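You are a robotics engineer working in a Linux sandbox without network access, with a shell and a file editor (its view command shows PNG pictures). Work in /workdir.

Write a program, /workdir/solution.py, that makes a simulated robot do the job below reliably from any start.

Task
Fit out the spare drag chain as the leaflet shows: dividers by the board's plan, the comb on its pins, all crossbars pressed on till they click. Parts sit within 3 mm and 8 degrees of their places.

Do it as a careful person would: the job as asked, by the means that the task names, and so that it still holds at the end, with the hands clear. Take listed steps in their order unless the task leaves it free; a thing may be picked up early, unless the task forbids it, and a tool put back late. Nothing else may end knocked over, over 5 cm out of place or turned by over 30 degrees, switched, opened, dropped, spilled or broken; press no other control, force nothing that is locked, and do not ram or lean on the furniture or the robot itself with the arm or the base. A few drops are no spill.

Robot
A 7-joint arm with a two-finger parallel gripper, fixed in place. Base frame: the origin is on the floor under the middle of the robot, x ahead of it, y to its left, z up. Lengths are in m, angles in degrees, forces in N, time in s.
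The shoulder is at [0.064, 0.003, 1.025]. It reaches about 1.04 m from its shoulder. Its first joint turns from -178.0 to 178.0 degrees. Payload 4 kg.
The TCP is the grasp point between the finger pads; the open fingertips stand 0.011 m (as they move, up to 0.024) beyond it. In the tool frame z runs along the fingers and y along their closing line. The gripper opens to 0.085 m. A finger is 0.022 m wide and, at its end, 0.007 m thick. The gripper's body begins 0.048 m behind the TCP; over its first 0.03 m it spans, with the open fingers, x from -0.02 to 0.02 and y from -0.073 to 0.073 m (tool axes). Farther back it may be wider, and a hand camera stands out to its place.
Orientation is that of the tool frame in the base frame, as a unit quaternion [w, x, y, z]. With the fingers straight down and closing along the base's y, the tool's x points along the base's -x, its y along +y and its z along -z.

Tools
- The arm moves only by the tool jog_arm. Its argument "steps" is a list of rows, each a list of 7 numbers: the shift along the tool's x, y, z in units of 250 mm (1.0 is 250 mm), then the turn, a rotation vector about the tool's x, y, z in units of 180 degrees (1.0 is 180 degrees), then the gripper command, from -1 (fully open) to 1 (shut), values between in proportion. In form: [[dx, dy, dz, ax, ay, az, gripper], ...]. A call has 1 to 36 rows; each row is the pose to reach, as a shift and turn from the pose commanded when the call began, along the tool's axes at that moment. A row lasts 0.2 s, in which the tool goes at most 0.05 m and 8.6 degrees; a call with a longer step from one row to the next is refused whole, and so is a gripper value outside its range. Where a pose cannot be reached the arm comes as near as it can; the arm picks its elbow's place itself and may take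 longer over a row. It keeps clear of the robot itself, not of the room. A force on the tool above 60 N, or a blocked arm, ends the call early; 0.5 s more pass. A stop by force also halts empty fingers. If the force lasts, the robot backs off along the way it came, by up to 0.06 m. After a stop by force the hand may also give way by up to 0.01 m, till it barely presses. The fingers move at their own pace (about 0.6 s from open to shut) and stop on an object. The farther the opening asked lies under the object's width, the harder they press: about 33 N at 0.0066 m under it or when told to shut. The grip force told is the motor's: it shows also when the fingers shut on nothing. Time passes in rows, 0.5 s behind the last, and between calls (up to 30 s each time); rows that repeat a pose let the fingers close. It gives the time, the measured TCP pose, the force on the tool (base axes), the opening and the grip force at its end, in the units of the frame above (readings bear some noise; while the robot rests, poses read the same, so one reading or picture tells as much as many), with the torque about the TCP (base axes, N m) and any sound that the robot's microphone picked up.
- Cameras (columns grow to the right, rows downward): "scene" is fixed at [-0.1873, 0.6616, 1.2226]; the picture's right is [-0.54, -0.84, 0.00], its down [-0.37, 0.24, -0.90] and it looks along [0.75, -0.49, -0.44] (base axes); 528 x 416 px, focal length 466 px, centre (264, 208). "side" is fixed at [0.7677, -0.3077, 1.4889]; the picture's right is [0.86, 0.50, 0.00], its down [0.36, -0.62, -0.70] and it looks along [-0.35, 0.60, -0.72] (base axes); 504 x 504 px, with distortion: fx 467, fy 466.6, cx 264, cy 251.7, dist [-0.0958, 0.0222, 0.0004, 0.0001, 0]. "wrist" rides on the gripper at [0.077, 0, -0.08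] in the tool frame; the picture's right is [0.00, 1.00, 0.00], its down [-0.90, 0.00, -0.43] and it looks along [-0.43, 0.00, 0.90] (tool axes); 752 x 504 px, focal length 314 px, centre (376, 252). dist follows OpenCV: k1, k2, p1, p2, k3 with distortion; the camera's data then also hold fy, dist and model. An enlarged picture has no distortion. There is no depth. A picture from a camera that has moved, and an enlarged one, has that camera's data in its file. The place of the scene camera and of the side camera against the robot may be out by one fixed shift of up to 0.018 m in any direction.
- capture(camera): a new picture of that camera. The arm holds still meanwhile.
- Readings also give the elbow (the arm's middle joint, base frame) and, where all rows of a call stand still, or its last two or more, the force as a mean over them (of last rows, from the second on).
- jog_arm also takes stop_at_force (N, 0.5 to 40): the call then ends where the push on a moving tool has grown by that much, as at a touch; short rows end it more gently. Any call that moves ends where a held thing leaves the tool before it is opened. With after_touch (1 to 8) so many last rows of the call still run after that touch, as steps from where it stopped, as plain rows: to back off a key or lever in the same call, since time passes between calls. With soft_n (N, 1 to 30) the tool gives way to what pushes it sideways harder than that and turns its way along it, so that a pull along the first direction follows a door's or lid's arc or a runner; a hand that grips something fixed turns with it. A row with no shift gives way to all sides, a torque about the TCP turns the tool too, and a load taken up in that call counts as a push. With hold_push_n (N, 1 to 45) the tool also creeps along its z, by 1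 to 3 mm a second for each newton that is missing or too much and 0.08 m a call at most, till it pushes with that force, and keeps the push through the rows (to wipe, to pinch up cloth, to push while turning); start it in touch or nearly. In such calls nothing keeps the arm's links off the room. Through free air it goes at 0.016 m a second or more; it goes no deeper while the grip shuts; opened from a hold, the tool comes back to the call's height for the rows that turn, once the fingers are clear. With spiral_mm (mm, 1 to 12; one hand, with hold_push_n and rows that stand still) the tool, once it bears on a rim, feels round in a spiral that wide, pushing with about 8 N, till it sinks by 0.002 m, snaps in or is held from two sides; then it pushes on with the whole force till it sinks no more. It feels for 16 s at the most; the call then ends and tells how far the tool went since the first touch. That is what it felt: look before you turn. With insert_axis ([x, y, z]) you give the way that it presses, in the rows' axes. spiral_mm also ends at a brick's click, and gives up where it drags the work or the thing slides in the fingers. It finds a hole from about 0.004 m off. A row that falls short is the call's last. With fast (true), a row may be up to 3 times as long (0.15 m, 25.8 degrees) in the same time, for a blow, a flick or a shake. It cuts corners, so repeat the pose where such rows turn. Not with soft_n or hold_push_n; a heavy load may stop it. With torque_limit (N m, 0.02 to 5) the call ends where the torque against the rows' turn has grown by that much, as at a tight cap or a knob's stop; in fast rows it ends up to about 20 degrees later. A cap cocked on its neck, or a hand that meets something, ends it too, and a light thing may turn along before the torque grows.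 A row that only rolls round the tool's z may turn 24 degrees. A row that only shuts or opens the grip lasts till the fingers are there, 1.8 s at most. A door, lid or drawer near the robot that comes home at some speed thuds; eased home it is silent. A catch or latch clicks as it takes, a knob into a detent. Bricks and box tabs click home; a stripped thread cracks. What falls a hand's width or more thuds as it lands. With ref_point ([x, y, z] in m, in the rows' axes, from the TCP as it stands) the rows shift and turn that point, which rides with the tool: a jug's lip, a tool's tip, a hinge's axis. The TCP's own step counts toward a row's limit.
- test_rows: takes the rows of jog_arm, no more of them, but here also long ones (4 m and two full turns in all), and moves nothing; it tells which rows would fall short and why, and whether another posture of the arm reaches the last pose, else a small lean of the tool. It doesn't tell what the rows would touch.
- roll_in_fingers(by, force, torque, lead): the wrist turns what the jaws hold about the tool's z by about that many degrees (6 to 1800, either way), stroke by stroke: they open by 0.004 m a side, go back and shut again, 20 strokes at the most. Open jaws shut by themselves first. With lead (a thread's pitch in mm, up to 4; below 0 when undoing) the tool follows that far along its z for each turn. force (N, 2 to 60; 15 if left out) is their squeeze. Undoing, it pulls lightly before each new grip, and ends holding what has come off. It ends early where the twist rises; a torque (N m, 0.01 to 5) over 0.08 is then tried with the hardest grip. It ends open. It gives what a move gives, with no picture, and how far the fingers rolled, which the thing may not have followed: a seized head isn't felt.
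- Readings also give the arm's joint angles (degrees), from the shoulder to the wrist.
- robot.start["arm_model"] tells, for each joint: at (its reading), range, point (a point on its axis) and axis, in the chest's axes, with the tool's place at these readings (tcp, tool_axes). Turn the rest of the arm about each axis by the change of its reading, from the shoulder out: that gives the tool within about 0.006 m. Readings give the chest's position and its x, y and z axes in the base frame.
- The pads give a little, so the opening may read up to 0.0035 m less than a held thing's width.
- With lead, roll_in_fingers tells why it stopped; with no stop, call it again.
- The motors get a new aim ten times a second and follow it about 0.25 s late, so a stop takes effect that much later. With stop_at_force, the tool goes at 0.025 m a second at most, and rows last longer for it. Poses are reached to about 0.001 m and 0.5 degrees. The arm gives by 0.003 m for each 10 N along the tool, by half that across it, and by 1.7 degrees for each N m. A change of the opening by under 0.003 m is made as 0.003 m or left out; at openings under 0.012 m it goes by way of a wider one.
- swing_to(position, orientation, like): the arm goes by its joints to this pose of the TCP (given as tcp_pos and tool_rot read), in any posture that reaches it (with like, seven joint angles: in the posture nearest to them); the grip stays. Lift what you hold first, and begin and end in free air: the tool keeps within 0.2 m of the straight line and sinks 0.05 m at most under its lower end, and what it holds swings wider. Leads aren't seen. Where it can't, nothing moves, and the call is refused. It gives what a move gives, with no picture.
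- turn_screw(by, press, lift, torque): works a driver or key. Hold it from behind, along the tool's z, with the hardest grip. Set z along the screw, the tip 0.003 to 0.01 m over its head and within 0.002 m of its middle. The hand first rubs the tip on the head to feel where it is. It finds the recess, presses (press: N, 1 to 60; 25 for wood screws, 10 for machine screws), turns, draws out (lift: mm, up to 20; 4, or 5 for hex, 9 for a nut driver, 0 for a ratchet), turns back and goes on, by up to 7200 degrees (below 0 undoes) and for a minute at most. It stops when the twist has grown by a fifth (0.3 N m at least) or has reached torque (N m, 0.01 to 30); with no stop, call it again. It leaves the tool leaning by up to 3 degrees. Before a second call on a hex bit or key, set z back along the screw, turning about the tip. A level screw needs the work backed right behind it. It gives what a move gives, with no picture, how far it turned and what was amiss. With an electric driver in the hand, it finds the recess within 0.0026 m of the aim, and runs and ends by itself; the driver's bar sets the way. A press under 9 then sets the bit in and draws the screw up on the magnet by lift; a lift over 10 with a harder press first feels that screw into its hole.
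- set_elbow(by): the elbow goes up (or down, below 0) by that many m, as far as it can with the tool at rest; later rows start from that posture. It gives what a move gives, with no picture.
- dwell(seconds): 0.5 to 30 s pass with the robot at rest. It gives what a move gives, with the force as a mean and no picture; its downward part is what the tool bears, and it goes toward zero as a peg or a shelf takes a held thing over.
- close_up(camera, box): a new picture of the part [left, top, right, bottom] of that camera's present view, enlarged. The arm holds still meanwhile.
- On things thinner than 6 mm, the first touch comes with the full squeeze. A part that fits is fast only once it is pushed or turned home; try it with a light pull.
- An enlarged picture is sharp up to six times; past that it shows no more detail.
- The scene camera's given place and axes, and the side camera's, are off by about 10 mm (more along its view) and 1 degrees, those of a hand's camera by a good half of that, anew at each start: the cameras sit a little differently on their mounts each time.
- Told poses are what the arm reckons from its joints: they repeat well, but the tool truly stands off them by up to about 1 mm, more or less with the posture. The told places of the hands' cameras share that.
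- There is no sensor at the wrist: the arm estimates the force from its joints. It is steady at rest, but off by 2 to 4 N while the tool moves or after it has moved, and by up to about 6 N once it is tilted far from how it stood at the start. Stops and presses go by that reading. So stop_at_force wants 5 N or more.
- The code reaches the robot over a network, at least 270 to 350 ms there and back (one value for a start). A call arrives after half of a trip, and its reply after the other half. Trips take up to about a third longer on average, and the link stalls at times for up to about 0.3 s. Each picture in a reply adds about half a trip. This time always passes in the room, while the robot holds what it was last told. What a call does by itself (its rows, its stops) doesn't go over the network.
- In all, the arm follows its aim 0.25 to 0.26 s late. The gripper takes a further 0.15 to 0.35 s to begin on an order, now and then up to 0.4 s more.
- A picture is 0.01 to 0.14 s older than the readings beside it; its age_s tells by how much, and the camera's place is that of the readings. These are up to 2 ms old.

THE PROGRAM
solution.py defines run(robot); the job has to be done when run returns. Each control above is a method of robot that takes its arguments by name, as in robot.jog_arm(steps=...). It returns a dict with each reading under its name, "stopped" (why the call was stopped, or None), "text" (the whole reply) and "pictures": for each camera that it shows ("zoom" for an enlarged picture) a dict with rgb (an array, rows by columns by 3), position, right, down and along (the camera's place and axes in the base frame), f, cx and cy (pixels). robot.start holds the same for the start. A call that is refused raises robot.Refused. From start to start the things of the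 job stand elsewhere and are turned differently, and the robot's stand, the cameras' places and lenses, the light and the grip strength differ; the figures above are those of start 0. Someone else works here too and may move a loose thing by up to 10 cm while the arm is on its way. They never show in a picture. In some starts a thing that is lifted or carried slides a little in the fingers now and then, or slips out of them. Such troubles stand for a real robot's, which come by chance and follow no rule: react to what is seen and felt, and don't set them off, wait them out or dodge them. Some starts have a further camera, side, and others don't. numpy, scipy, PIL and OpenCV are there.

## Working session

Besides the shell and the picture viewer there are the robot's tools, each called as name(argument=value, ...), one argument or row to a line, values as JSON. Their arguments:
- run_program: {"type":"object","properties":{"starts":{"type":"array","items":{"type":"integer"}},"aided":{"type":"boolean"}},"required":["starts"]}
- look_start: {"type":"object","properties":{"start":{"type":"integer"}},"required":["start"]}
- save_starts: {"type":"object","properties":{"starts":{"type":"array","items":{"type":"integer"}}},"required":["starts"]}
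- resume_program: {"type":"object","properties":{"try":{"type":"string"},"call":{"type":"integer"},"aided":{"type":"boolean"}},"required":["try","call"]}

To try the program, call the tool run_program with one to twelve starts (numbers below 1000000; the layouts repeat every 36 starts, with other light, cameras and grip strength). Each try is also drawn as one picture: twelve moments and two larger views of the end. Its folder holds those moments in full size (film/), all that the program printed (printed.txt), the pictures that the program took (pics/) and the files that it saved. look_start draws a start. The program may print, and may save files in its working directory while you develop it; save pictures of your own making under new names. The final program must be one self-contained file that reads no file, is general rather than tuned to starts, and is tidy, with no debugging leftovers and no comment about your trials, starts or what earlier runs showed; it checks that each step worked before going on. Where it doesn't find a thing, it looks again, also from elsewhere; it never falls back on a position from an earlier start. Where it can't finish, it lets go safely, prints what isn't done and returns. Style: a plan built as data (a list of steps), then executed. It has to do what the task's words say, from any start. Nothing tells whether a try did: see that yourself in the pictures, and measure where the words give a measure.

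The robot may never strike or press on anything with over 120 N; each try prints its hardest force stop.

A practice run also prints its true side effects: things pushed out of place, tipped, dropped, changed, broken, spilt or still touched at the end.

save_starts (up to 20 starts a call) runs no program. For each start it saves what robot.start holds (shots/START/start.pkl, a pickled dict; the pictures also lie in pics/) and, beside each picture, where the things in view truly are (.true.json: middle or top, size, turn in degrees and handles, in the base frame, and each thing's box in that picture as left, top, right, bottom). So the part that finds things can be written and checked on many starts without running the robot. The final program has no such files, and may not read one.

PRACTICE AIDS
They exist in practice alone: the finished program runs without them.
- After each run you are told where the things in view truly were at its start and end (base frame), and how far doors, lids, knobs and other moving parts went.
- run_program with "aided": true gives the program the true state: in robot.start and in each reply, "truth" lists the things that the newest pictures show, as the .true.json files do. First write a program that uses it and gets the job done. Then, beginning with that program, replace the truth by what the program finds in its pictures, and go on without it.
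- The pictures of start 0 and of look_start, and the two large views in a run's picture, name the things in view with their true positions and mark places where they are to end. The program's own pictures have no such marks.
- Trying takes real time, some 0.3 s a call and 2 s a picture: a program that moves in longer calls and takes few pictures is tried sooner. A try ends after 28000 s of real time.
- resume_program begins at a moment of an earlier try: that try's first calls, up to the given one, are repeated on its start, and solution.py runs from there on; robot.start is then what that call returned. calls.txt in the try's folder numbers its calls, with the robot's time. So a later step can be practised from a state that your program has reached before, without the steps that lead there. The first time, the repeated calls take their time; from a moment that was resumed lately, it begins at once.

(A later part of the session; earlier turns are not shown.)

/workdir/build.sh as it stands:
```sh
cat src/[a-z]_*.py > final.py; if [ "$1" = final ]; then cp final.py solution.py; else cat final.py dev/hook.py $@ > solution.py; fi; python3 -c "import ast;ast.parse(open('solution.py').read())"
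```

```bash
cd /workdir && sh build.sh final && sed -n 1,520p solution.py
```

```text
"""Fit out the spare drag chain: dividers by the board's plan, the comb, then the crossbars.

Lengths are in mm and angles in degrees; metres appear only in calls to the robot.
The kit frame has its origin in the middle of the board's top, u (x) along the chain from
link 1 to link 6, v (y) from the plan label toward the leaflet, and z up.
"""
from contextlib import suppress
from dataclasses import dataclass, field, replace
from functools import lru_cache
from itertools import product

import cv2
import numpy as np
from scipy.ndimage import gaussian_filter1d, map_coordinates
from scipy.optimize import least_squares
from scipy.spatial.transform import Rotation


class Trouble(Exception):
    """A step did not work out."""


# ---------------------------------------------------------------- geometry

UP = np.array([0.0, 0.0, 1.0])
DOWN = np.diag([1.0, -1.0, -1.0])       # fingers down, hand camera on the +x side


def vec(*values):
    return np.array(values, float)


def turn(axis, angle):
    return Rotation.from_euler(axis, angle, degrees=True).as_matrix()


def spin(rotvec):
    return Rotation.from_rotvec(rotvec, degrees=True).as_matrix()


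def rotvec_of(R):
    return Rotation.from_matrix(R).as_rotvec(degrees=True)


def wrap(angle):
    return (angle + 180.0) % 360.0 - 180.0


def azimuth(v):
    return float(np.degrees(np.arctan2(v[1], v[0])))


def angle_between(a, b):
    return float(np.degrees(np.arctan2(np.linalg.norm(np.cross(a, b)), np.dot(a, b))))


def turn_onto(a, b):
    """The rotation vector of the least turn that takes direction a onto direction b."""
    axis = np.cross(a, b)
    return axis / (np.linalg.norm(axis) + 1e-12) * angle_between(a, b)


def unit(v):
    return v / np.linalg.norm(v, axis=-1, keepdims=True)


def corners(xs, ys, zs):
    return np.array(list(product(xs, ys, zs)), float)


class Pose:
    """A rigid transform; `a @ b` chains two, `a(points)` maps points."""

    def __init__(self, p=(0, 0, 0), R=np.eye(3)):
        self.p, self.R = np.array(p, float), np.array(R, float)

    def __matmul__(self, other):
        return Pose(self(other.p), self.R @ other.R)

    def __call__(self, points):
        return np.asarray(points, float) @ self.R.T + self.p

    def inv(self):
        return Pose(-self.R.T @ self.p, self.R.T)

    def shifted(self, by):
        return Pose(self.p + by, self.R)

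    def nudged(self, x):
        """Moved by x[:3] and turned by x[3:], both in its own axes."""
        return self @ Pose(x[:3], spin(x[3:6]))


def misalignment(a, b):
    return float(np.linalg.norm(rotvec_of(a.R.T @ b.R)))


def lean_of(tool):
    return angle_between(tool.R[:, 2], -UP)


class Solids:
    """A set of boxes, each given by its pose and its half sizes."""

    def __init__(self, boxes):
        self.boxes = list(boxes)
        self.p = np.reshape([pose.p for pose, _ in self.boxes], (-1, 1, 3))
        self.R = np.reshape([pose.R for pose, _ in self.boxes], (-1, 3, 3))
        self.half = np.reshape([half for _, half in self.boxes], (-1, 1, 3))

    @classmethod
    def spanning(cls, spans):
        """From rows of (x from, x to, y from, y to, z from, z to)."""
        spans = np.reshape(spans, (-1, 3, 2))
        return cls((Pose(span.mean(1)), np.ptp(span, axis=1) / 2) for span in spans)

    def __add__(self, other):
        return Solids(self.boxes + other.boxes)

    def grown(self, by):
        return Solids((pose, half + by) for pose, half in self.boxes)

    def at(self, frame):
        return Solids((frame @ pose, half) for pose, half in self.boxes)

    def rising_above(self, height):
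        return Solids((pose, half) for pose, half in self.boxes if pose.p[2] + np.abs(pose.R[2]) @ half > height)

    def gap(self, points):
        """The least distance of the points from the boxes, below 0 inside of one."""
        local = self.R.transpose(0, 2, 1) @ points.T - (self.p @ self.R).transpose(0, 2, 1)
        return float((np.abs(local) - self.half.transpose(0, 2, 1)).max(1).min(initial=np.inf))

    def hide(self, points, eye):
        """For each point, whether a box lies between it and the eye."""
        start, ray = (points - self.p) @ self.R, (eye - points) @ self.R + 1e-9
        a, b = (-self.half - start) / ray, (self.half - start) / ray
        enter, leave = np.minimum(a, b).max(-1), np.maximum(a, b).min(-1)
        return np.any((enter < leave) & (leave > 0.01) & (enter < 1), axis=0)

    def surface(self, step):
        """Points all over the boxes' faces."""
        points = []
        for pose, half in self.boxes:
            grid = corners(*(np.linspace(-h, h, int(2 * h / step) + 2) for h in half))
            points.append(pose(grid[np.isclose(np.abs(grid), half).any(1)]))
        return np.concatenate(points)


# ---------------------------------------------------------------- the kit's dimensions

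BENCH_HEIGHT = 750.0                     # where the search for the board begins
BENCH_Z = -9.0                           # bench top in the kit frame
BOARD = (-310.0, 310.0, -150.0, 150.0)   # rectangles are (u from, u to, v from, v to)
SURROUNDINGS = (-420.0, 480.0, -240.0, 270.0)
LABEL, LABEL_Z = (-60.0, 140.0, -117.6, -42.6), 1.0
NAME_TAG = (-75.0, 75.0, -144.2, -128.2)
CELLS = list(product(range(6), range(2)))       # of the plan: (link, near or far slot)
CELL = (12.3, 6.65)
CELL_U = [-40.0 + 32.0 * k for k in range(6)]
CELL_V = [-89.1, -69.7]
PLATE, PLATE_Z = (-165.0, 165.0, -15.0, 95.0), 12.0
CHAIN, CHAIN_Z = (-131.0, 131.0, 2.0, 78.0), 52.0
CHAIN_V = 40.0
LINK_U = [43.65 * (k - 2.5) for k in range(6)]
SLOT_V = [CHAIN_V - 11.0, CHAIN_V + 11.0]
FLOOR_Z = 20.5
NOTCH_Z = 46.2
PIN_U = -149.0
HOLDERS = list(product((-215.0, -265.0), (90.0, 5.0, -80.0)))
HOLDER_Z = 7.0
LEVELS = (BENCH_Z, 0.0, PLATE_Z, FLOOR_Z, CHAIN_Z)    # on which a loose part can lie


def cell_rect(link, row):
    u, v = CELL_U[link], CELL_V[row]
    return u - CELL[0], u + CELL[0], v - CELL[1], v + CELL[1]


def kit_solids():
    lugs = [CHAIN[0]] + [u + side for u in LINK_U for side in (-8.5, 8.5)] + [CHAIN[1]]
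    spans = [(-900, 900, -400, 500, -90, BENCH_Z), (*BOARD, -20, 0), (*PLATE, 0, PLATE_Z),
             (-161, 161, 6, 74, 0, 16), (*CHAIN, 0, FLOOR_Z)]
    for wall in ((2, 8), (72, 78)):
        spans += [(*CHAIN[:2], *wall, 0, NOTCH_Z)]
        spans += [(*lug, *wall, 0, CHAIN_Z) for lug in zip(lugs[::2], lugs[1::2])]
    spans += [(PIN_U - 2.5, PIN_U + 2.5, v - 2.5, v + 2.5, 0, 32) for v in (CHAIN_V - 18, CHAIN_V + 18)]
    spans += [(u - 15.5, u + 15.5, v - 5.5, v + 5.5, -5, HOLDER_Z) for u, v in HOLDERS]
    return Solids.spanning(spans)


KIT_SOLIDS = kit_solids()
YELLOWISH = Solids.spanning([(*cell_rect(*cell), 0, LABEL_Z) for cell in CELLS])


def ground_at(u, v):
    """The height of the bare kit's top, or of the bench, at these places."""
    ground = np.full(u.shape, BENCH_Z)
    for pose, half in KIT_SOLIDS.boxes:
        over = (np.abs(u - pose.p[0]) <= half[0]) & (np.abs(v - pose.p[1]) <= half[1])
        ground[over] = np.maximum(ground[over], pose.p[2] + half[2])
    return ground


# The leaflet is a card that leans back behind the board; its frame lies in its lower edge.
LEAFLET_SLOPE = turn('x', 62)
LEAFLET_ROOM = Solids.spanning([(-225, 225, -5, 315, -150, 15)])
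ANY_LEAFLET_ROOM = Solids.spanning([(-380, 380, -5, 315, -200, 0)]).at(Pose((0, 155, BENCH_Z), LEAFLET_SLOPE))

# How things look in the blue channel: a ground shade, then rectangles with theirs.
KIT_PATTERN = (125, [(PLATE, 140), (CHAIN, 45), (LABEL, 200), (NAME_TAG, 180)]
               + [(cell_rect(*cell), 55) for cell in CELLS])
LEAFLET_PATTERN = (
    200,
    [(drawing, 100) for drawing in (
        (-193, 68, 282, 299), (-190, -150, 190, 215), (-150, -108, 180, 206), (-66, -2, 158, 210), (1, 50, 170, 222),
        (50, 99, 158, 212), (100, 162, 167, 219), (103, 195, 133, 141), (-140, -102, 25, 75), (-92, -55, 55, 78),
        (-55, -15, 46, 72), (8, 50, 68, 94), (50, 92, 59, 86), (105, 196, 54, 86))]
    + [((u, u + 10, v, v + 21), 80) for u, v in (
        (-197, 253), (-96, 253), (2, 253), (101, 253), (-197, 121), (-97, 121))]
    + [(part, 35) for part in (
        (-26, -3, 253, 273), (72, 95, 253, 273), (171, 194, 253, 273), (-58, -42, 190, 216), (30, 45, 205, 219),
        (53, 68, 188, 201), (141, 156, 191, 216), (-120, -111, 118, 142), (-157, -145, 53, 91))])


# ---------------------------------------------------------------- the parts

def contrast(a, b):
    return (a - b) / (a + b + 12)


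@dataclass(eq=False)
class Kind:
    """A kind of part. Its frame lies in its middle, x along its length and z up as it is fitted."""
    name: str
    count: int              # in the kit
    half: np.ndarray        # half sizes
    pieces: list            # the corners of the convex pieces that make it up
    tint: object            # of (red, green, blue), the board being grey: above 0 for its colour
    stances: list           # the turns in which it can lie
    ways: list              # the turns that leave it as it was
    grip_z: float           # the height at which it is gripped
    short_by: tuple         # how far short of a quarter turn it may be let go and still fall onto its next face

    def solid(self, pose):
        return Solids([(pose, self.half)])

    def height(self, R):
        """How high its middle stands over its lowest point."""
        return float(np.abs(R[2]) @ self.half)


HALF_TURN, FLIP = Pose(R=turn('z', 180)), Pose(R=turn('x', 180))
DIVIDER = Kind(
    'divider', len(HOLDERS), vec(12, 2, 15.5),
    [np.vstack([corners((-x, x), (-y, y), (-z, z))
                for x, y, z in ((12, 1.3, 14.7), (11.3, 2, 14.7), (10.7, 2, 15.3), (10.7, 1.3, 16))])],
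    lambda r, g, b: np.minimum(contrast(g, b) - 0.22, 0.22 - np.abs(contrast(r, g) - 0.02)),
    [np.eye(3), turn('x', 90), turn('y', 90)], [Pose(), HALF_TURN, FLIP, FLIP @ HALF_TURN], 0.0, ())
COMB = Kind(
    'comb', 1, vec(27, 8, 13),
    [corners((-27, 27), (-8, 8), (-13, -1))]
    + [corners((x - 2, x + 2), (-8, 8), (-13, 13)) for x in (-25, -11, 0, 11, 25)],
    lambda r, g, b: np.min([contrast(r, b) - 0.24, 1.2 * contrast(r, g) - 0.5 * contrast(g, b) - 0.05,
                            contrast(g, b) - 0.25 * contrast(r, g)], 0),
    [turn('x', roll) for roll in (0, 90, -90, 180)], [Pose(), HALF_TURN], -2.0, (0, 15))
CROSSBAR = Kind(
    'crossbar', len(LINK_U), vec(38, 8, 5),
    [np.vstack([corners((-x, x), (-y, y), (z,)) for x, y, z in ((37.7, 7.7, -4.5), (38.2, 8, 5.8))])],
    lambda r, g, b: np.minimum(contrast(b, r) - 0.13, 1.6 * contrast(b, g) - 0.13),
    [turn('x', roll) for roll in (0, 90)], [Pose(), HALF_TURN], -1.0, (0, 15, 25))


@dataclass(eq=False)
class Part:
    kind: Kind
    pose: Pose
    stray: bool = False     # whether it has been dropped or moved
    laid_out: bool = False  # whether it stands upright in a place that was chosen for it
    moves: int = 0          # since it was last a stray
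    drags: int = 0          # since it was last laid down
    failures: int = 0
    misses: list = field(default_factory=list)      # tool poses at which a grasp failed


def solids_of(parts):
    return Solids((part.pose, part.kind.half) for part in parts)


@dataclass(eq=False)
class Seat:
    """A place for a part in the kit frame; it sinks `depth` into it, or is merely laid down."""
    kind: Kind
    pose: Pose
    depth: float = 0.0


ACROSS = turn('z', 90)
HOLDER_SEATS = [Seat(DIVIDER, Pose((u, v, 15.8)), HOLDER_Z) for u, v in HOLDERS]
SLOT_SEATS = {(link, row): Seat(DIVIDER, Pose((LINK_U[link], SLOT_V[row], 29.7)), 6.1) for link, row in CELLS}
COMB_SEAT = Seat(COMB, Pose((PIN_U, CHAIN_V, 29.0), ACROSS), 16.0)
NOTCH_SEATS = [Seat(CROSSBAR, Pose((u, CHAIN_V, 52.9), ACROSS), 4.2) for u in LINK_U]


# ---------------------------------------------------------------- pictures

class View:
    """One picture with its camera; `mount` corrects the camera's told place, `gains` its colour cast."""

    def __init__(self, picture, mount=Pose(), hand=Solids([]), gains=1.0):
        axes = np.column_stack([picture['right'], picture['down'], picture['along']])
        self.told = Pose(1000 * np.array(picture['position']), Rotation.from_matrix(axes).as_matrix())
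        self.camera = self.told @ mount
        self.rgb = np.asarray(picture['rgb'], np.float32)
        self.f = float(picture['f'])
        self.centre = vec(picture['cx'], picture['cy']) - 0.5
        self.size = vec(self.rgb.shape[1], self.rgb.shape[0])
        self.hand, self.gains = hand, gains
        self.tints = {}

    def tint(self, kind):
        if kind not in self.tints:
            self.tints[kind] = kind.tint(*cv2.GaussianBlur(self.rgb * self.gains, (0, 0), 0.8).transpose(2, 0, 1))
        return self.tints[kind]

    def scale(self, points):
        """The mm that a pixel covers at these points."""
        return (points - self.camera.p) @ self.camera.R[:, 2] / self.f

    def past_hand(self):
        """1 for the pixels that the hand leaves free, else 0."""
        free = np.ones(self.rgb.shape[:2], np.float32)
        for pose, half in self.hand.boxes:
            pixels = np.clip(self.project(pose(corners(*zip(-half, half)))), -1e5, 1e5)
            cv2.fillConvexPoly(free, cv2.convexHull(pixels.astype(np.int32)), 0)
        return free

    def project(self, points):
        q = (points - self.camera.p) @ self.camera.R
        return self.centre + self.f * q[..., :2] / np.maximum(q[..., 2:], 1.0)

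    def inside(self, pixels, margin=2.0):
        return np.all((pixels >= margin) & (pixels <= self.size - 1 - margin), axis=-1)

    def from_above(self, image, frame, rect, z, cell):
        """The image redrawn on a level grid of the frame: rows along v, columns along u."""
        u, v = np.meshgrid(np.arange(rect[0], rect[1], cell), np.arange(rect[2], rect[3], cell))
        pixels = self.project(frame(np.stack([u, v, np.full_like(u, z)], -1))).astype(np.float32)
        pixels = np.clip(pixels, -10, self.size.astype(np.float32) + 10)
        drawn = cv2.remap(image, pixels[..., 0], pixels[..., 1], cv2.INTER_LINEAR)
        return drawn, self.inside(pixels, 0.0)


def sample(image, pixels):
    return map_coordinates(image, [pixels[..., 1], pixels[..., 0]], order=1, mode='nearest')


# ---------------------------------------------------------------- finding the board

def draw_pattern(pattern, rect, cell):
    """The rect of a pattern as a picture with pixels of this size."""
    ground, patches = pattern
    u, v = np.meshgrid(*((np.arange(4 * len(np.arange(low, high, cell))) - 1.5) * cell / 4 + low
                         for low, high in (rect[:2], rect[2:])))
    drawing = np.full(u.shape, ground, np.float32)
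    for (u0, u1, v0, v1), shade in patches:
        drawing[(u >= u0) & (u < u1) & (v >= v0) & (v < v1)] = shade
    return cv2.resize(drawing, None, fx=0.25, fy=0.25, interpolation=cv2.INTER_AREA)


def fine_detail(image, cell):
    """Local contrast alone: large light and dark areas and the exposure drop out."""
    image = np.sqrt(image + 5)
    detail = image - cv2.GaussianBlur(image, (0, 0), 10.0 / cell)
    return detail / np.sqrt(cv2.GaussianBlur(detail ** 2, (0, 0), 20.0 / cell) + 0.5)


def match_pattern(view, pattern, rect, frames, reach, cell):
    """Slide the pattern's rect by up to `reach` (u, v) about each frame; gives the best score and frame."""
    reach = cell * np.round(np.array(reach) / cell)
    wide = np.array(rect) + np.repeat(reach, 2) * (-1, 1, -1, 1)
    drawing = fine_detail(draw_pattern(pattern, rect, cell), cell)
    blue = cv2.GaussianBlur(view.rgb[..., 2], (0, 0), 0.8)
    best = (-1.0, frames[0])
    for frame in frames:
        drawn, seen = view.from_above(blue, frame, wide, LABEL_Z, cell)
        drawn[~seen] = blue.mean()
        grain = np.indices(drawn.shape).sum(0) % 2 * 0.2        # keeps blank areas from scoring
        scores = cv2.matchTemplate(fine_detail(drawn, cell) + grain.astype(np.float32), drawing, cv2.TM_CCOEFF_NORMED)
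        _, score, _, at = cv2.minMaxLoc(scores)
        if score > best[0]:
            best = (score, frame @ Pose((*(np.array(at) * cell - reach), 0)))
    return best


def spot_kit(view, near, reach):
    """Search a picture for the board at any turn; gives the score and the rough kit frame."""
    rect = (-90, 155, -150, 30)
    frames = [Pose(near, turn('z', yaw)) for yaw in range(0, 360, 5)]
    _, frame = match_pattern(view, KIT_PATTERN, rect, frames, (reach, reach), 5.0)
    frames = [frame @ Pose(R=turn('z', yaw)) for yaw in range(-4, 5)]
    return match_pattern(view, KIT_PATTERN, rect, frames, (12, 12), 2.5)


def spot_leaflet(view, kit):
    """Search a picture for the leaflet behind the board; gives the score and its frame."""
    frames = [kit @ Pose((0, v, BENCH_Z), turn('z', yaw) @ LEAFLET_SLOPE)
              for v, yaw in product(range(150, 360, 5), range(-30, 31, 3))]
    return match_pattern(view, LEAFLET_PATTERN, (-204, 204, 8, 284), frames, (200, 0), 4.0)


def label_edges():
    """Points on the printed edges of the labels, and the directions from light to dark there."""
    points, normals = [], []
    rects = [(LABEL, 1), (NAME_TAG, 1)] + [(cell_rect(*cell), -1) for cell in CELLS]
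    for (u0, u1, v0, v1), sign in rects:
        for u in np.linspace(u0 + 3, u1 - 3, int((u1 - u0) / 6)):
            points += [(u, v0, LABEL_Z), (u, v1, LABEL_Z)]
            normals += [(0, -sign, 0), (0, sign, 0)]
        for v in np.linspace(v0 + 3, v1 - 3, int((v1 - v0) / 4)):
            points += [(u0, v, LABEL_Z), (u1, v, LABEL_Z)]
            normals += [(-sign, 0, 0), (sign, 0, 0)]
    return np.array(points, float), np.array(normals, float)


def measure_edges(view, kit, reach):
    """Find the labels' edges near where the kit frame puts them.

    Gives kit points, the pixels at which they are seen and the directions across them."""
    points, normals = label_edges()
    offsets = np.linspace(-reach, reach, 31)
    along = np.cross(normals, UP)
    grid = (points[:, None, None] + offsets[:, None, None] * normals[:, None, None]
            + np.linspace(-1.5, 1.5, 5)[:, None] * along[:, None, None])
    pixels = view.project(kit(grid))
    profile = sample(cv2.GaussianBlur(view.rgb[..., 2], (0, 0), 0.8), pixels).mean(2)
    drop = np.maximum(profile[:, :-2] - profile[:, 2:], 0)
    weight = np.maximum(drop - 0.6 * drop.max(1, keepdims=True), 0) + 1e-9
    offset = weight @ offsets[1:-1] / weight.sum(1)
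    spread = np.sqrt((weight * (offsets[1:-1] - offset[:, None]) ** 2).sum(1) / weight.sum(1))
    light, dark = profile[:, :8].mean(1), profile[:, -8:].mean(1)
    good = (view.inside(pixels).all((1, 2)) & (light > 1.1 * dark) & (light > 0.4 * np.percentile(light, 90))
            & (np.abs(offset) < 0.75 * reach) & (spread < 0.35 * reach))
    found = points[good] + offset[good, None] * normals[good]
    seen = view.project(kit(found))
    tangent = view.project(kit(found + along[good])) - seen
    across = tangent[:, ::-1] * (1, -1) / np.linalg.norm(tangent, axis=1, keepdims=True)
    return points[good], seen, across


def fit_labels(views, guesses, mount):
    """Fit the kit frame and the camera's mount to the labels in these views.

    Each view has its own first guess of the frame. Gives the frame, the mount and, for each
    view, the share of the label's edge points that agree."""
    kit, start = guesses[0], mount
    prior = vec(8, 8, 8, 1, 1, 1)

    def state(x):
        return guesses[0] @ Pose(x[:3], turn('z', x[3])), start.nudged(x[4:] * prior)

    def misfits(x, edges):
        kit, mount = state(x)
        out = []
        for view, (points, seen, across) in zip(views, edges):
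            view.camera = view.told @ mount
            out.append(((view.project(kit(points)) - seen) * across).sum(1) * view.scale(kit(points)))
        return out

    x = np.zeros(10)
    for stage, reach in enumerate((3.5, 2.5, 2.0)):
        edges = [measure_edges(view, kit if stage else guess, reach) for view, guess in zip(views, guesses)]
        x = least_squares(lambda x: np.concatenate(misfits(x, edges) + [0.01 * x[:4], 0.3 * x[4:]]),
                          x, loss='soft_l1', f_scale=0.3).x
        kit, mount = state(x)
        errors = misfits(x, edges)
    total = len(label_edges()[0])
    return kit, mount, [np.sum(np.abs(e) < 0.8) / total for e in errors]


def white_balance(views, kit):
    """The gains that turn the board's top grey."""
    drawn = [view.from_above(view.rgb, kit, (-160, 260, -145, -25), 0, 4.0) for view in views]
    colours = np.vstack([image[seen] for image, seen in drawn])
    colours = colours[(colours.min(1) > 50) & (colours.max(1) < 245)]
    return np.median(colours.mean(1, keepdims=True) / colours, axis=0).astype(np.float32)


def read_cells(views, kit):
    """The plan's cells: True for yellow, False for dark, None where a part hides the cell."""
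    cells = {}
    for cell in CELLS:
        u0, u1, v0, v1 = cell_rect(*cell)
        points = kit(corners(np.linspace(u0 + 2, u1 - 2, 12), np.linspace(v0 + 2, v1 - 2, 6), (LABEL_Z,)))
        yellow = dark = 0
        for view in views:
            pixels = view.project(points)
            bare = view.inside(pixels) & (sample(view.past_hand(), pixels) > 0.99)
            for kind in (COMB, CROSSBAR):
                bare &= sample(cv2.dilate(view.tint(kind), np.ones((5, 5))), pixels) < 0
            tinted = sample(view.tint(DIVIDER), pixels) > 0
            yellow, dark = yellow + np.sum(bare & tinted), dark + np.sum(bare & ~tinted)
        cells[cell] = yellow > dark if abs(yellow - dark) > 15 + 0.4 * (yellow + dark) else None
    return cells


def marked_cells(cells):
    """The cells that take a divider, or None if hidden ones leave that open: there is one for each holder."""
    yellow = [cell for cell in CELLS if cells[cell]]
    possible = [cell for cell in CELLS if cells[cell] is None or cells[cell]]
    if len(yellow) in (len(HOLDERS), len(possible)):
        return yellow
    return possible if len(possible) == len(HOLDERS) else None


# ---------------------------------------------------------------- finding the parts

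@dataclass
class Clutter:
    """What spoils a part's outline: solids in front of it, and things of its own colour anywhere in line."""
```

```bash
cd /workdir && sed -n 520,1000p solution.py
```

```text
    """What spoils a part's outline: solids in front of it, and things of its own colour anywhere in line."""
    solids: Solids
    twins: Solids

    def spoil(self, points, view):
        eye = view.camera.p
        return (self.solids + view.hand).hide(points, eye) | self.twins.hide(3 * points - 2 * eye, eye)


def outline(kind, pose, view):
    """Points on the part's outline in this view, in its own frame, and the outward directions there."""
    points, normals, hulls = [], [], []
    scale = view.scale(pose.p)
    for piece in kind.pieces:
        pixels = view.project(pose(piece))
        order = cv2.convexHull(pixels.astype(np.float32), returnPoints=False).ravel()
        sides = pixels[np.roll(order, -1)] - pixels[order]
        outward = unit(sides[:, ::-1] * (1, -1))
        hulls.append((pixels[order], outward))
        for a, b, side, normal in zip(piece[order], piece[np.roll(order, -1)], sides, outward):
            count = int(np.linalg.norm(side) * scale / 1.3)
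            points += [a + (b - a) * (k + 0.5) / count for k in range(count)]
            normals += [normal] * count
    points, normals = np.reshape(points, (-1, 3)), np.reshape(normals, (-1, 2))
    beside = view.project(pose(points)) + normals * 0.5 / scale
    free = np.all([((beside[:, None] - start) * outward).sum(2).max(1) > 0 for start, outward in hulls], 0)
    return points[free], normals[free]


def match_outline(kind, pose, view, clutter, reach):
    """For the outline points in sight: the points, their directions, the nearest pixels at which
    the part's colour ends, and whether there is one within reach."""
    points, normals = outline(kind, pose, view)
    pixels = view.project(pose(points))
    inset = pose(points * (1 - 0.5 / kind.half))
    seen = view.inside(pixels) & ~clutter.spoil(inset, view)
    points, normals, pixels = points[seen], normals[seen], pixels[seen]
    offsets = np.linspace(-1, 1, 41) * max(reach / view.scale(pose.p), 2.0)
    profile = sample(view.tint(kind), pixels[:, None] + offsets[:, None] * normals[:, None])
    before, after = profile[:, :-1], profile[:, 1:]
    crossing = offsets[:-1] + (offsets[1] - offsets[0]) * before / np.maximum(before - after, 1e-9)
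    crossing[(before <= 0) | (after > 0)] = 1e6
    nearest = crossing[np.arange(len(points)), np.abs(crossing).argmin(1)]
    return points, normals, pixels + nearest[:, None] * normals, nearest < 1e6


def agreement(kind, pose, views, clutter):
    """The share of the outline in sight that the pictures bear out, from 0 to 1."""
    merit, count = 0.0, 0
    for view in views:
        points, _, edge, _ = match_outline(kind, pose, view, clutter, 2.0)
        scale = view.scale(pose.p)
        error = np.linalg.norm(edge - view.project(pose(points)), axis=1) * scale
        merit += np.exp(-0.5 * (error / (0.4 + 0.6 * scale)) ** 2).sum()
        count += len(points)
    return merit / max(count, 15)


def fit_pose(kind, guess, views, clutter, slack=(8, 8, 8, 12, 12, 12), reaches=(8, 6, 4, 3, 2, 1.2)):
    """Draw the part's outline onto its colour's edges; `slack` is the guess's likely error in its own
    axes. Gives the pose and its agreement."""
    x, slack = np.zeros(6), vec(*slack)
    for reach in reaches:
        matches = []
        for view in views:
            points, normals, edge, found = match_outline(kind, guess.nudged(x), view, clutter, reach)
            matches.append((view, points[found], normals[found], edge[found]))

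        def misfits(x):
            pose = guess.nudged(x)
            return np.concatenate([((view.project(pose(points)) - edge) * normals).sum(1) * view.scale(pose.p)
                                   for view, points, normals, edge in matches])

        for _ in range(4):
            error = misfits(x)
            slope = np.column_stack([misfits(x + step) - error for step in 0.01 * np.eye(6)]) / 0.01
            weighted = slope.T / (1 + (error / (0.25 * reach)) ** 2) / (0.4 * reach) ** 2
            x = x - np.linalg.solve(weighted @ slope + np.diag(slack ** -2), weighted @ error + x / slack ** 2)
    pose = guess.nudged(x)
    return pose, agreement(kind, pose, views, clutter)


def footprint(half, yaw, cell):
    """A filter that answers with 1 to a patch of these half sizes standing alone."""
    steps = np.arange(-int(np.hypot(*half) / cell) - 3, int(np.hypot(*half) / cell) + 4) * cell
    beyond = (np.abs(np.stack(np.meshgrid(steps, steps), -1) @ turn('z', yaw)[:2, :2]) - half).max(-1)
    core, rim = beyond < 0.1, (beyond > 2.0) & (beyond < 6.0)
    return (core / core.sum() - 0.7 * rim / rim.sum()).astype(np.float32)


def spot_parts(kind, views, kit, rect, cell=2.0):
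    """Places in the rect at which all views show a patch like this kind of part.

    Gives, the likeliest place first, a list of rough poses for each: one for each stance."""
    layers = [np.dstack([(view.tint(kind) > 0).astype(np.float32), view.past_hand()]) for view in views]
    u, v = np.meshgrid(np.arange(rect[0], rect[1], cell), np.arange(rect[2], rect[3], cell))
    ground, span, maps = ground_at(u, v), np.ones((int(2 * kind.half.max() / cell) + 1,) * 2), []
    for stance in kind.stances:
        half, best = np.abs(stance[:2]) @ kind.half, None
        for level in LEVELS:
            z = level + kind.height(stance)
            can_rest = cv2.dilate((np.abs(ground - level) < 7).astype(np.uint8), span) * (ground < z + 2)
            drawn = np.array([view.from_above(layer, kit, rect, z, cell)[0] for view, layer in zip(views, layers)])
            seen = drawn[..., 1] > 0.99
            patch = np.where(seen, drawn[..., 0], 1).min(0) * np.choose(np.minimum(seen.sum(0), 2), (0, 0.8, 1))
            for yaw in range(0, 180, 12):
                score = cv2.filter2D(patch.astype(np.float32), -1, footprint(half, yaw, cell)) * can_rest - z / 1000
                found = np.stack(np.broadcast_arrays(score, z, yaw))
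                best = found if best is None else np.where(score > best[0], found, best)
        maps.append(best)
    maps = np.array(maps)
    places = []
    while maps[:, 0].max() > 0.4 and len(places) < 16:
        stance, row, column = np.unravel_index(maps[:, 0].argmax(), maps[:, 0].shape)
        axes = turn('z', maps[stance, 2, row, column])[:2, :2]
        offsets = np.stack([u - u[row, column], v - v[row, column]], -1) @ axes
        near = np.all(np.abs(offsets) < np.abs(kind.stances[stance][:2]) @ kind.half * (1.3, 1) + 6, axis=-1)
        poses = []
        for R, (score, z, yaw) in zip(kind.stances, maps):
            at = np.unravel_index(np.where(near, score, -9).argmax(), score.shape)
            poses.append(kit @ Pose((u[at], v[at], z[at]), turn('z', yaw[at]) @ R))
        places.append(poses)
        maps[:, 0, near] = 0
    return places


def is_at_rest(kind, pose, solids):
    """Whether the part lies on one of its faces, or else has something to lean on."""
    skin = kind.solid(pose).surface(3.0)
    return np.abs(pose.R[2]).max() > 0.98 or solids.rising_above(skin[:, 2].min() + 3).gap(skin) < 3


def best_fit(kind, guesses, views, clutter):
    """The best of the fits from these guesses, and its agreement.

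    One with little in sight counts for less, and so does one that would topple."""
    def worth(fit):
        pose, merit = fit
        in_sight = sum(len(match_outline(kind, pose, view, clutter, 2.0)[0]) for view in views)
        buried = clutter.solids.gap(pose.p[None]) < -2
        return 0.0 if buried else merit * in_sight ** 0.3 * (1.0 if is_at_rest(kind, pose, clutter.solids) else 0.8)

    fits = [fit_pose(kind, guess, views, clutter) for guess in guesses]
    return grounded(kind, max(fits, key=worth), views, clutter)


def grounded(kind, fit, views, clutter):
    """Nothing floats: a fit that does is let down till it touches, and made again at that height."""
    pose, merit = fit
    skin = kind.solid(pose).surface(3.0)
    drop = next((drop for drop in np.arange(0, 16, 0.5) if clutter.solids.gap(skin - drop * UP) < 0.3), 0)
    if drop < 3:
        return fit
    slack = (*np.where(np.abs(pose.R[2]) > 0.8, 0.05, 3.0), 3, 3, 3)
    lower = fit_pose(kind, pose.shifted(-drop * UP), views, clutter, slack, (4, 3, 2, 1.2))
    return (lower[0], merit) if lower[1] > 0.6 * merit else fit


def levelled(kind, pose):
    """The pose set level, if its tilt is no more than the pictures can be out by; they tell heights least well."""
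    axis = pose.R[:, np.abs(pose.R[2]).argmax()]
    level = Pose(pose.p, spin(turn_onto(axis, np.sign(axis[2]) * UP)) @ pose.R)
    tips = corners(*zip(-kind.half, kind.half))
    return level if np.linalg.norm((level(tips) - pose(tips)) * (1, 1, 0.5), axis=1).max() < 1.25 else pose


def is_solid(kind, pose, views):
    """Whether the colour fills the middle too, as that of two printed cells does not."""
    middles = [(view, view.project(pose.p)[None]) for view in views]
    return any(view.inside(pixel)[0] and sample(view.tint(kind), pixel)[0] > 0 for view, pixel in middles)


def is_claimed(pose, parts, views):
    """Whether one of these parts already accounts for the patch of colour at this pose."""
    return any(solids_of(parts).hide((2 * pose.p - view.camera.p)[None], view.camera.p)[0]
               for view in views if view.inside(view.project(pose.p)))


FAINTEST_RIBS = 1.8


def ribs_seen(pose, views):
    """How clearly the views show ribs on a crossbar's face, were it lying so: about 1 for a bare face,
    0 for one out of sight."""
    height = CROSSBAR.half[2]
    ribbed, plain = [], []
    for view, end in product(views, (1, -1)):
        grid = corners(end * np.arange(8, 34, 0.15), np.linspace(-4, 4, 25), (height,)).reshape(-1, 25, 3)
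        pixels = view.project(pose(grid))
        if view.inside(pixels).all() and angle_between(view.camera.p - pose.p, pose.R[:, 2]) < 65:
            profile = np.log(sample(view.rgb.sum(2), pixels).mean(1) + 10)
            dips = (gaussian_filter1d(profile, 5) - gaussian_filter1d(profile, 1)) ** 2
            ribbed.append(dips[-70:-5].mean())
            plain.append(dips[5:70].mean())
    return np.sqrt(np.sum(ribbed) / np.sum(plain)) if ribbed else 0.0


# ---------------------------------------------------------------- the hand

FULL_OPENING = 85.0
PAD = corners(np.arange(-10.5, 11), (0,), np.arange(-25.5, 0))      # a point for each mm2, from the fingertip
HAND_BODY = Solids.spanning([
    (-24, 24, -77, 77, -90, -44), (-42, 42, -42, 42, -160, -66), (-61, -38, -22, 22, -140, -84),
    (60, 106, -22, 22, -120, -69), (30, 86, -50, 50, -210, -86), (-55, 55, -55, 55, -340, -150)]).surface(14.0)


def tip_reach(opening):
    """How far the fingertips stand beyond the TCP; they swing on 57 mm links."""
    return 23.7 - 0.91 * (57.15 - np.sqrt(57.15 ** 2 - (opening / 2 - 5) ** 2))


def fingers(narrow, wide):
    """The room that the fingers take up between two openings: tips, shafts, links and knuckles."""
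    tip, spans = tip_reach(narrow), []
    for half_width, thickness, z0, z1 in ((11, 7, tip - 6.5, tip), (11, 13.5, tip - 38, tip - 6.5),
                                          (15, 33, tip - 58, tip - 38), (19, 50 - 0.2 * wide, -70, tip - 58)):
        spans += [(-half_width, half_width, narrow / 2, wide / 2 + thickness, z0, z1),
                  (-half_width, half_width, -wide / 2 - thickness, -narrow / 2, z0, z1)]
    return Solids.spanning(spans)


@lru_cache(maxsize=None)
def finger_points(narrow, wide):
    boxes = fingers(narrow, wide).boxes
    return np.vstack([Solids(boxes[:4]).surface(4.0), Solids(boxes[4:]).surface(8.0)])


@dataclass
class Grasp:
    tool: Pose              # in the part's frame
    width: float
    opening: float          # on the way in
    skew: float             # the angle at which the pads meet the part's faces

    @property
    def askew(self):
        """The turn that the closing fingers give the part."""
        return Pose(R=spin(self.skew * self.tool.R[:, 0]))

    @property
    def release(self):
        return self.width + 8.4

    def drawn_back(self, by):
        return replace(self, tool=self.tool @ Pose((0, 0, -by)))


def pad_area(kind, grasp):
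    """The mm2 of the part's side that either pad covers at least."""
    pad = grasp.tool(PAD + (tip_reach(grasp.width) - grasp.width / 2 * np.tan(np.radians(abs(grasp.skew)))) * UP)
    return int(np.all(np.abs(pad) <= kind.half, axis=1).sum())


def frailty(kind, grasp):
    """The cost of a small hold."""
    return min((100 / pad_area(kind, grasp)) ** 2, 10 + 200 / pad_area(kind, grasp))


def all_grasps(kind, skew=0, side=0):
    """The deepest grasps across each of the part's axes, from all round, each with its cost.

    They may meet its faces at an angle `skew`, and be moved off its middle: by a `side` of 1 or -1
    till the pads cover about a quarter of the part, by more till they cover a mere strip."""
    for axis, sign, pitch, room in product((1, 0, 2), (1, -1), range(-180, 180, 5), (8.0, 4.5, 2.5)):
        y = sign * np.eye(3)[axis]
        z = spin(pitch * y) @ -np.eye(3)[1 if axis == 2 else 2]
        x, width = np.cross(y, z), 2 * kind.half[axis]
        place = (kind.grip_z * (axis != 2) * UP + (5.5 - tip_reach(width)) * z
                 + side * sign * (7.0 + 0.45 * np.abs(x) @ kind.half) * x)
        opening = round(2 * (np.abs(spin(skew * x) @ y) @ kind.half + room))
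        if opening <= FULL_OPENING:
            yield (Grasp(Pose(place, np.column_stack([x, y, z])), width, opening, skew),
                   (1.5, 0, 1 + 6 * (kind is DIVIDER))[axis] + 8 / room - 1 + abs(skew) / 3)


# ---------------------------------------------------------------- the arm

class Arm:
    """Moves in absolute poses, and knows what the arm can reach."""

    def __init__(self, robot):
        self.robot = robot
        self.opening = FULL_OPENING
        self.clicks = self.pops = 0
        self.read(robot.start)
        self.aim = self.tool
        model = robot.start['arm_model']
        joints = 1000 * np.array(model['point'])
        self.shoulder = vec(*joints[0][:2], joints[1][2]) + 1000 * np.array(robot.start['chest position'])
        self.upper_arm = np.linalg.norm(joints[3] - joints[1])
        self.forearm = np.linalg.norm(joints[5] - joints[3])
        self.hand = np.linalg.norm(1000 * np.array(model['tcp']) - joints[5])

    def read(self, reply):
        w, x, y, z = reply['tool_rot']
        self.tool = Pose(1000 * np.array(reply['tcp_pos']), Rotation.from_quat([x, y, z, w]).as_matrix())
        self.width = 1000 * reply['width']
        self.joints = reply['joint angles']
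        self.force = np.array(reply['contact_force'], float)
        heard = str(reply.get('heard'))
        self.clicks += 'snap' in heard or 'click' in heard
        self.pops += 'pop' in heard

    def bearing(self, point):
        return azimuth(point - self.shoulder)

    def heading(self, pose):
        """The side on which the hand camera stands; 0 is away from the robot."""
        level = pose.R[:, 0] + np.cross(UP, pose.R[:, 1])
        return wrap(azimuth(level) - self.bearing(pose.p))

    def strain(self, pose):
        """0 for an easy pose, 1 and more for one at or past the arm's limits."""
        to_wrist = pose.p - self.hand * pose.R[:, 2] - self.shoulder
        span = np.linalg.norm(to_wrist)
        stretch = (span / (self.upper_arm + self.forearm) - 0.93) / 0.05
        if stretch >= 1:
            return stretch
        lift = np.arccos(np.clip((self.upper_arm ** 2 + span ** 2 - self.forearm ** 2)
                                 / (2 * self.upper_arm * span), -1, 1))
        side = unit(np.cross(to_wrist, UP))
        forearm = to_wrist - spin(np.degrees(lift) * side) @ to_wrist * self.upper_arm / span
        bend = angle_between(forearm, pose.R[:, 2]) * np.sign(np.cross(pose.R[:, 2], forearm) @ side)
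        shoulder = angle_between(to_wrist, UP) - np.degrees(lift)
        return max(0.0, stretch, (330 - span) / 60, (25 - shoulder) / 15, (30 - bend) / 18, (bend - 100) / 12,
                   (abs(self.heading(pose)) - 120) / 35)

    def is_wound_up(self):
        """Whether the elbow has wandered far from its plain place, toward a joint's end stop."""
        return self.joints[1] < 0 or abs(self.joints[0] - self.bearing(self.tool.p)) > 85

    def swing(self, goal):
        """Go by the joints into the plain elbow-up posture."""
        x, y, z, w = Rotation.from_matrix(goal.R).as_quat().tolist()
        like = [self.bearing(goal.p), 20.0, 0.0, 80.0, 0.0, 70.0, self.heading(goal)]
        self.read(self.robot.swing_to(position=(goal.p / 1000).tolist(), orientation=[w, x, y, z], like=like))
        self.aim = self.tool

    def path(self, start, goal, pace=45.0):
        """Poses for the rows from start to goal; the wrist never rolls through its end stop."""
        roll = self.heading(goal) - self.heading(start) + wrap(self.bearing(goal.p) - self.bearing(start.p))
        lean, last_lean = (turn_onto(-UP, end.R[:, 2]) for end in (start, goal))
        shift, tilt, upright = goal.p - start.p, last_lean - lean, spin(-lean) @ start.R
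        count = int(max(np.linalg.norm(shift) / pace, (abs(roll) + np.linalg.norm(tilt)) / 8)) + 1
        return [Pose(start.p + t * shift, spin(lean + t * tilt) @ turn('z', t * roll) @ upright)
                for t in np.arange(1, count + 1) / count]

    def follow(self, poses, pushing=False, **options):
        """Run through the poses; False if the arm was stopped or fell short.

        In free air the measured pose then serves as the aim; while pushing, the two differ."""
        grip = float(np.clip(1 - 2 * self.opening / FULL_OPENING, -1, 1))
        for first in range(0, len(poses), 30):
            chunk = poses[first:first + 30]
            steps = [self.aim.inv() @ pose for pose in chunk]
            rows = [[*(step.p / 250).tolist(), *(rotvec_of(step.R) / 180).tolist(), grip] for step in steps]
            reply = self.robot.jog_arm(steps=rows, **options)
            self.read(reply)
            if reply['stopped'] or 'out of reach' in reply['text']:
                self.aim = self.tool
                return False
            self.aim = chunk[-1]
        if not pushing:
            self.aim = self.tool
        return True

    def go(self, goal, pace=45.0, **options):
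        return self.follow(self.path(self.aim, goal, pace) + [goal], **options)

    def settle_at(self, goal, pace=45.0, **options):
        """Go there and take out what is left of the error."""
        arrived = self.go(goal, pace, **options)
        for _ in range(2):
            if arrived and (np.linalg.norm(self.tool.p - goal.p) > 0.35 or misalignment(self.tool, goal) > 0.4):
                arrived = self.go(goal)
        return arrived

    def set_opening(self, opening):
        """Open or shut the fingers, and wait till they stand still."""
        self.opening = opening
        for _ in range(3):
            before = self.width
            self.follow([self.aim] * 3)
            if abs(self.width - before) < 0.3 or abs(self.width - opening) < 1.5:
                break


# ---------------------------------------------------------------- moving about and looking

SEARCH_HEIGHT = 1110.0      # of the TCP, above all that stands on the bench
# Sets of views over the bench: their distance, their slant along v and their targets.
WIDE = (380.0, 0.0, ((-190, -70), (30, 0), (250, -70), (270, 90)))
FROM_NEAR_SIDE = (260.0, -0.45, ((-230, 0), (-70, 0), (90, 0), (250, 0)))
FROM_FAR_SIDE = (260.0, 0.3, ((230, 70), (80, 70), (-70, 70), (-230, 70)))


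class Bench:
    """What is known of the bench, and the moves and looks that keep it known."""

    def __init__(self, robot):
        self.robot, self.arm = robot, Arm(robot)
        self.start_view = View(robot.start['pictures']['wrist'])
        self.eye = self.arm.tool.inv() @ self.start_view.told
        self.mount, self.gains = Pose(), 1.0
        self.kit = self.leaflet = None
        self.loose = []
        self.fitted = {}
        self.suspects = []      # seats to be seen to again before the work goes on
        self.held = self.grasp = None

    def others(self, part, kind=None):
        """The parts that lie on the bench or sit in the chain, apart from this one."""
        return [other for other in self.loose + list(self.fitted.values())
                if other not in (part, self.held) and kind in (None, other.kind)]

    def obstacles(self, part=None):
        return KIT_SOLIDS.at(self.kit) + solids_of(self.others(part))

    def clutter(self, part):
        twins = solids_of(self.others(part, part.kind))
        if part.kind is DIVIDER:
            twins += YELLOWISH.at(self.kit)
        return Clutter(self.obstacles(part), twins.grown(1.5))

    def leaflet_room(self):
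        return LEAFLET_ROOM.at(self.leaflet) if self.leaflet else ANY_LEAFLET_ROOM.at(self.kit)

    def clearance(self, tool, solids, narrow, wide, load=np.empty((0, 3))):
        """How far the hand, with its fingers between these openings, stays from the solids and the leaflet."""
        points = tool(np.vstack([finger_points(narrow, wide), HAND_BODY, load]))
        return min(solids.gap(points[points[:, 2] < self.kit.p[2] + 100]), self.leaflet_room().gap(points))

    def move(self, goal, pace, **options):
        arrived = self.arm.go(goal, pace, **options)
        self.check_hold()
        return arrived

    def way_to(self, goal):
        """Poses that lead up as far as is needed, across, and down to the goal."""
        arm, solids = self.arm, self.obstacles()
        narrow, wide = sorted((round(arm.width), round(self.grasp.width if self.held else arm.opening)))
        load = self.held.kind.solid(self.grasp.tool.inv()).surface(6.0) if self.held else np.empty((0, 3))
        best = (-np.inf, None, None)
        for lift, back in product((0, 10, 20, 35, 50, 65, 80, 100, 130, 170), (0, 40)):
            level = min(arm.aim.p[2], goal.p[2]) + lift
            up, over = (Pose((*end.p[:2], max(end.p[2], level)) - back * self.kit.R[:, 1], end.R)
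                        for end in (arm.aim, goal))
            if lift >= back:
                gap = min(self.clearance(pose, solids, narrow, wide, load) for pose in arm.path(up, over, 15.0))
                best = max(best, (min(gap, 12.0), up, over), key=lambda way: way[0])
                if gap >= 12:
                    break
        _, up, over = best
        return arm.path(arm.aim, up) + [up] + arm.path(up, over) + [over] + arm.path(over, goal, 25.0) + [goal]

    def travel(self, goal):
        for attempt in range(3):
            if not self.held and (self.arm.is_wound_up() or attempt == 2):
                self.swing_above(self.arm.bearing(self.arm.aim.p))
            arrived = self.arm.follow(self.way_to(goal))
            self.check_hold()
            if arrived:
                return
        raise Trouble('the arm did not get there')

    def rise(self, height):
        self.arm.go(Pose((*self.arm.aim.p[:2], max(self.arm.aim.p[2], height)), self.arm.aim.R), 25.0)

    def swing_above(self, bearing, pitch=-10):
        """Take up the plain posture at this bearing, high over the bench."""
        arm, R = self.arm, turn('z', wrap(bearing))
        goal = Pose(arm.shoulder * (1, 1, 0) + R @ vec(480, 0, SEARCH_HEIGHT), R @ turn('y', pitch) @ DOWN)
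        self.rise(SEARCH_HEIGHT)
        if arm.tool.p[2] < SEARCH_HEIGHT - 20:
            arm.go(Pose(goal.p, arm.aim.R), 25.0)
        try:
            arm.swing(goal)
        except self.robot.Refused:
            arm.go(goal, 25.0)

    def check_hold(self):
```

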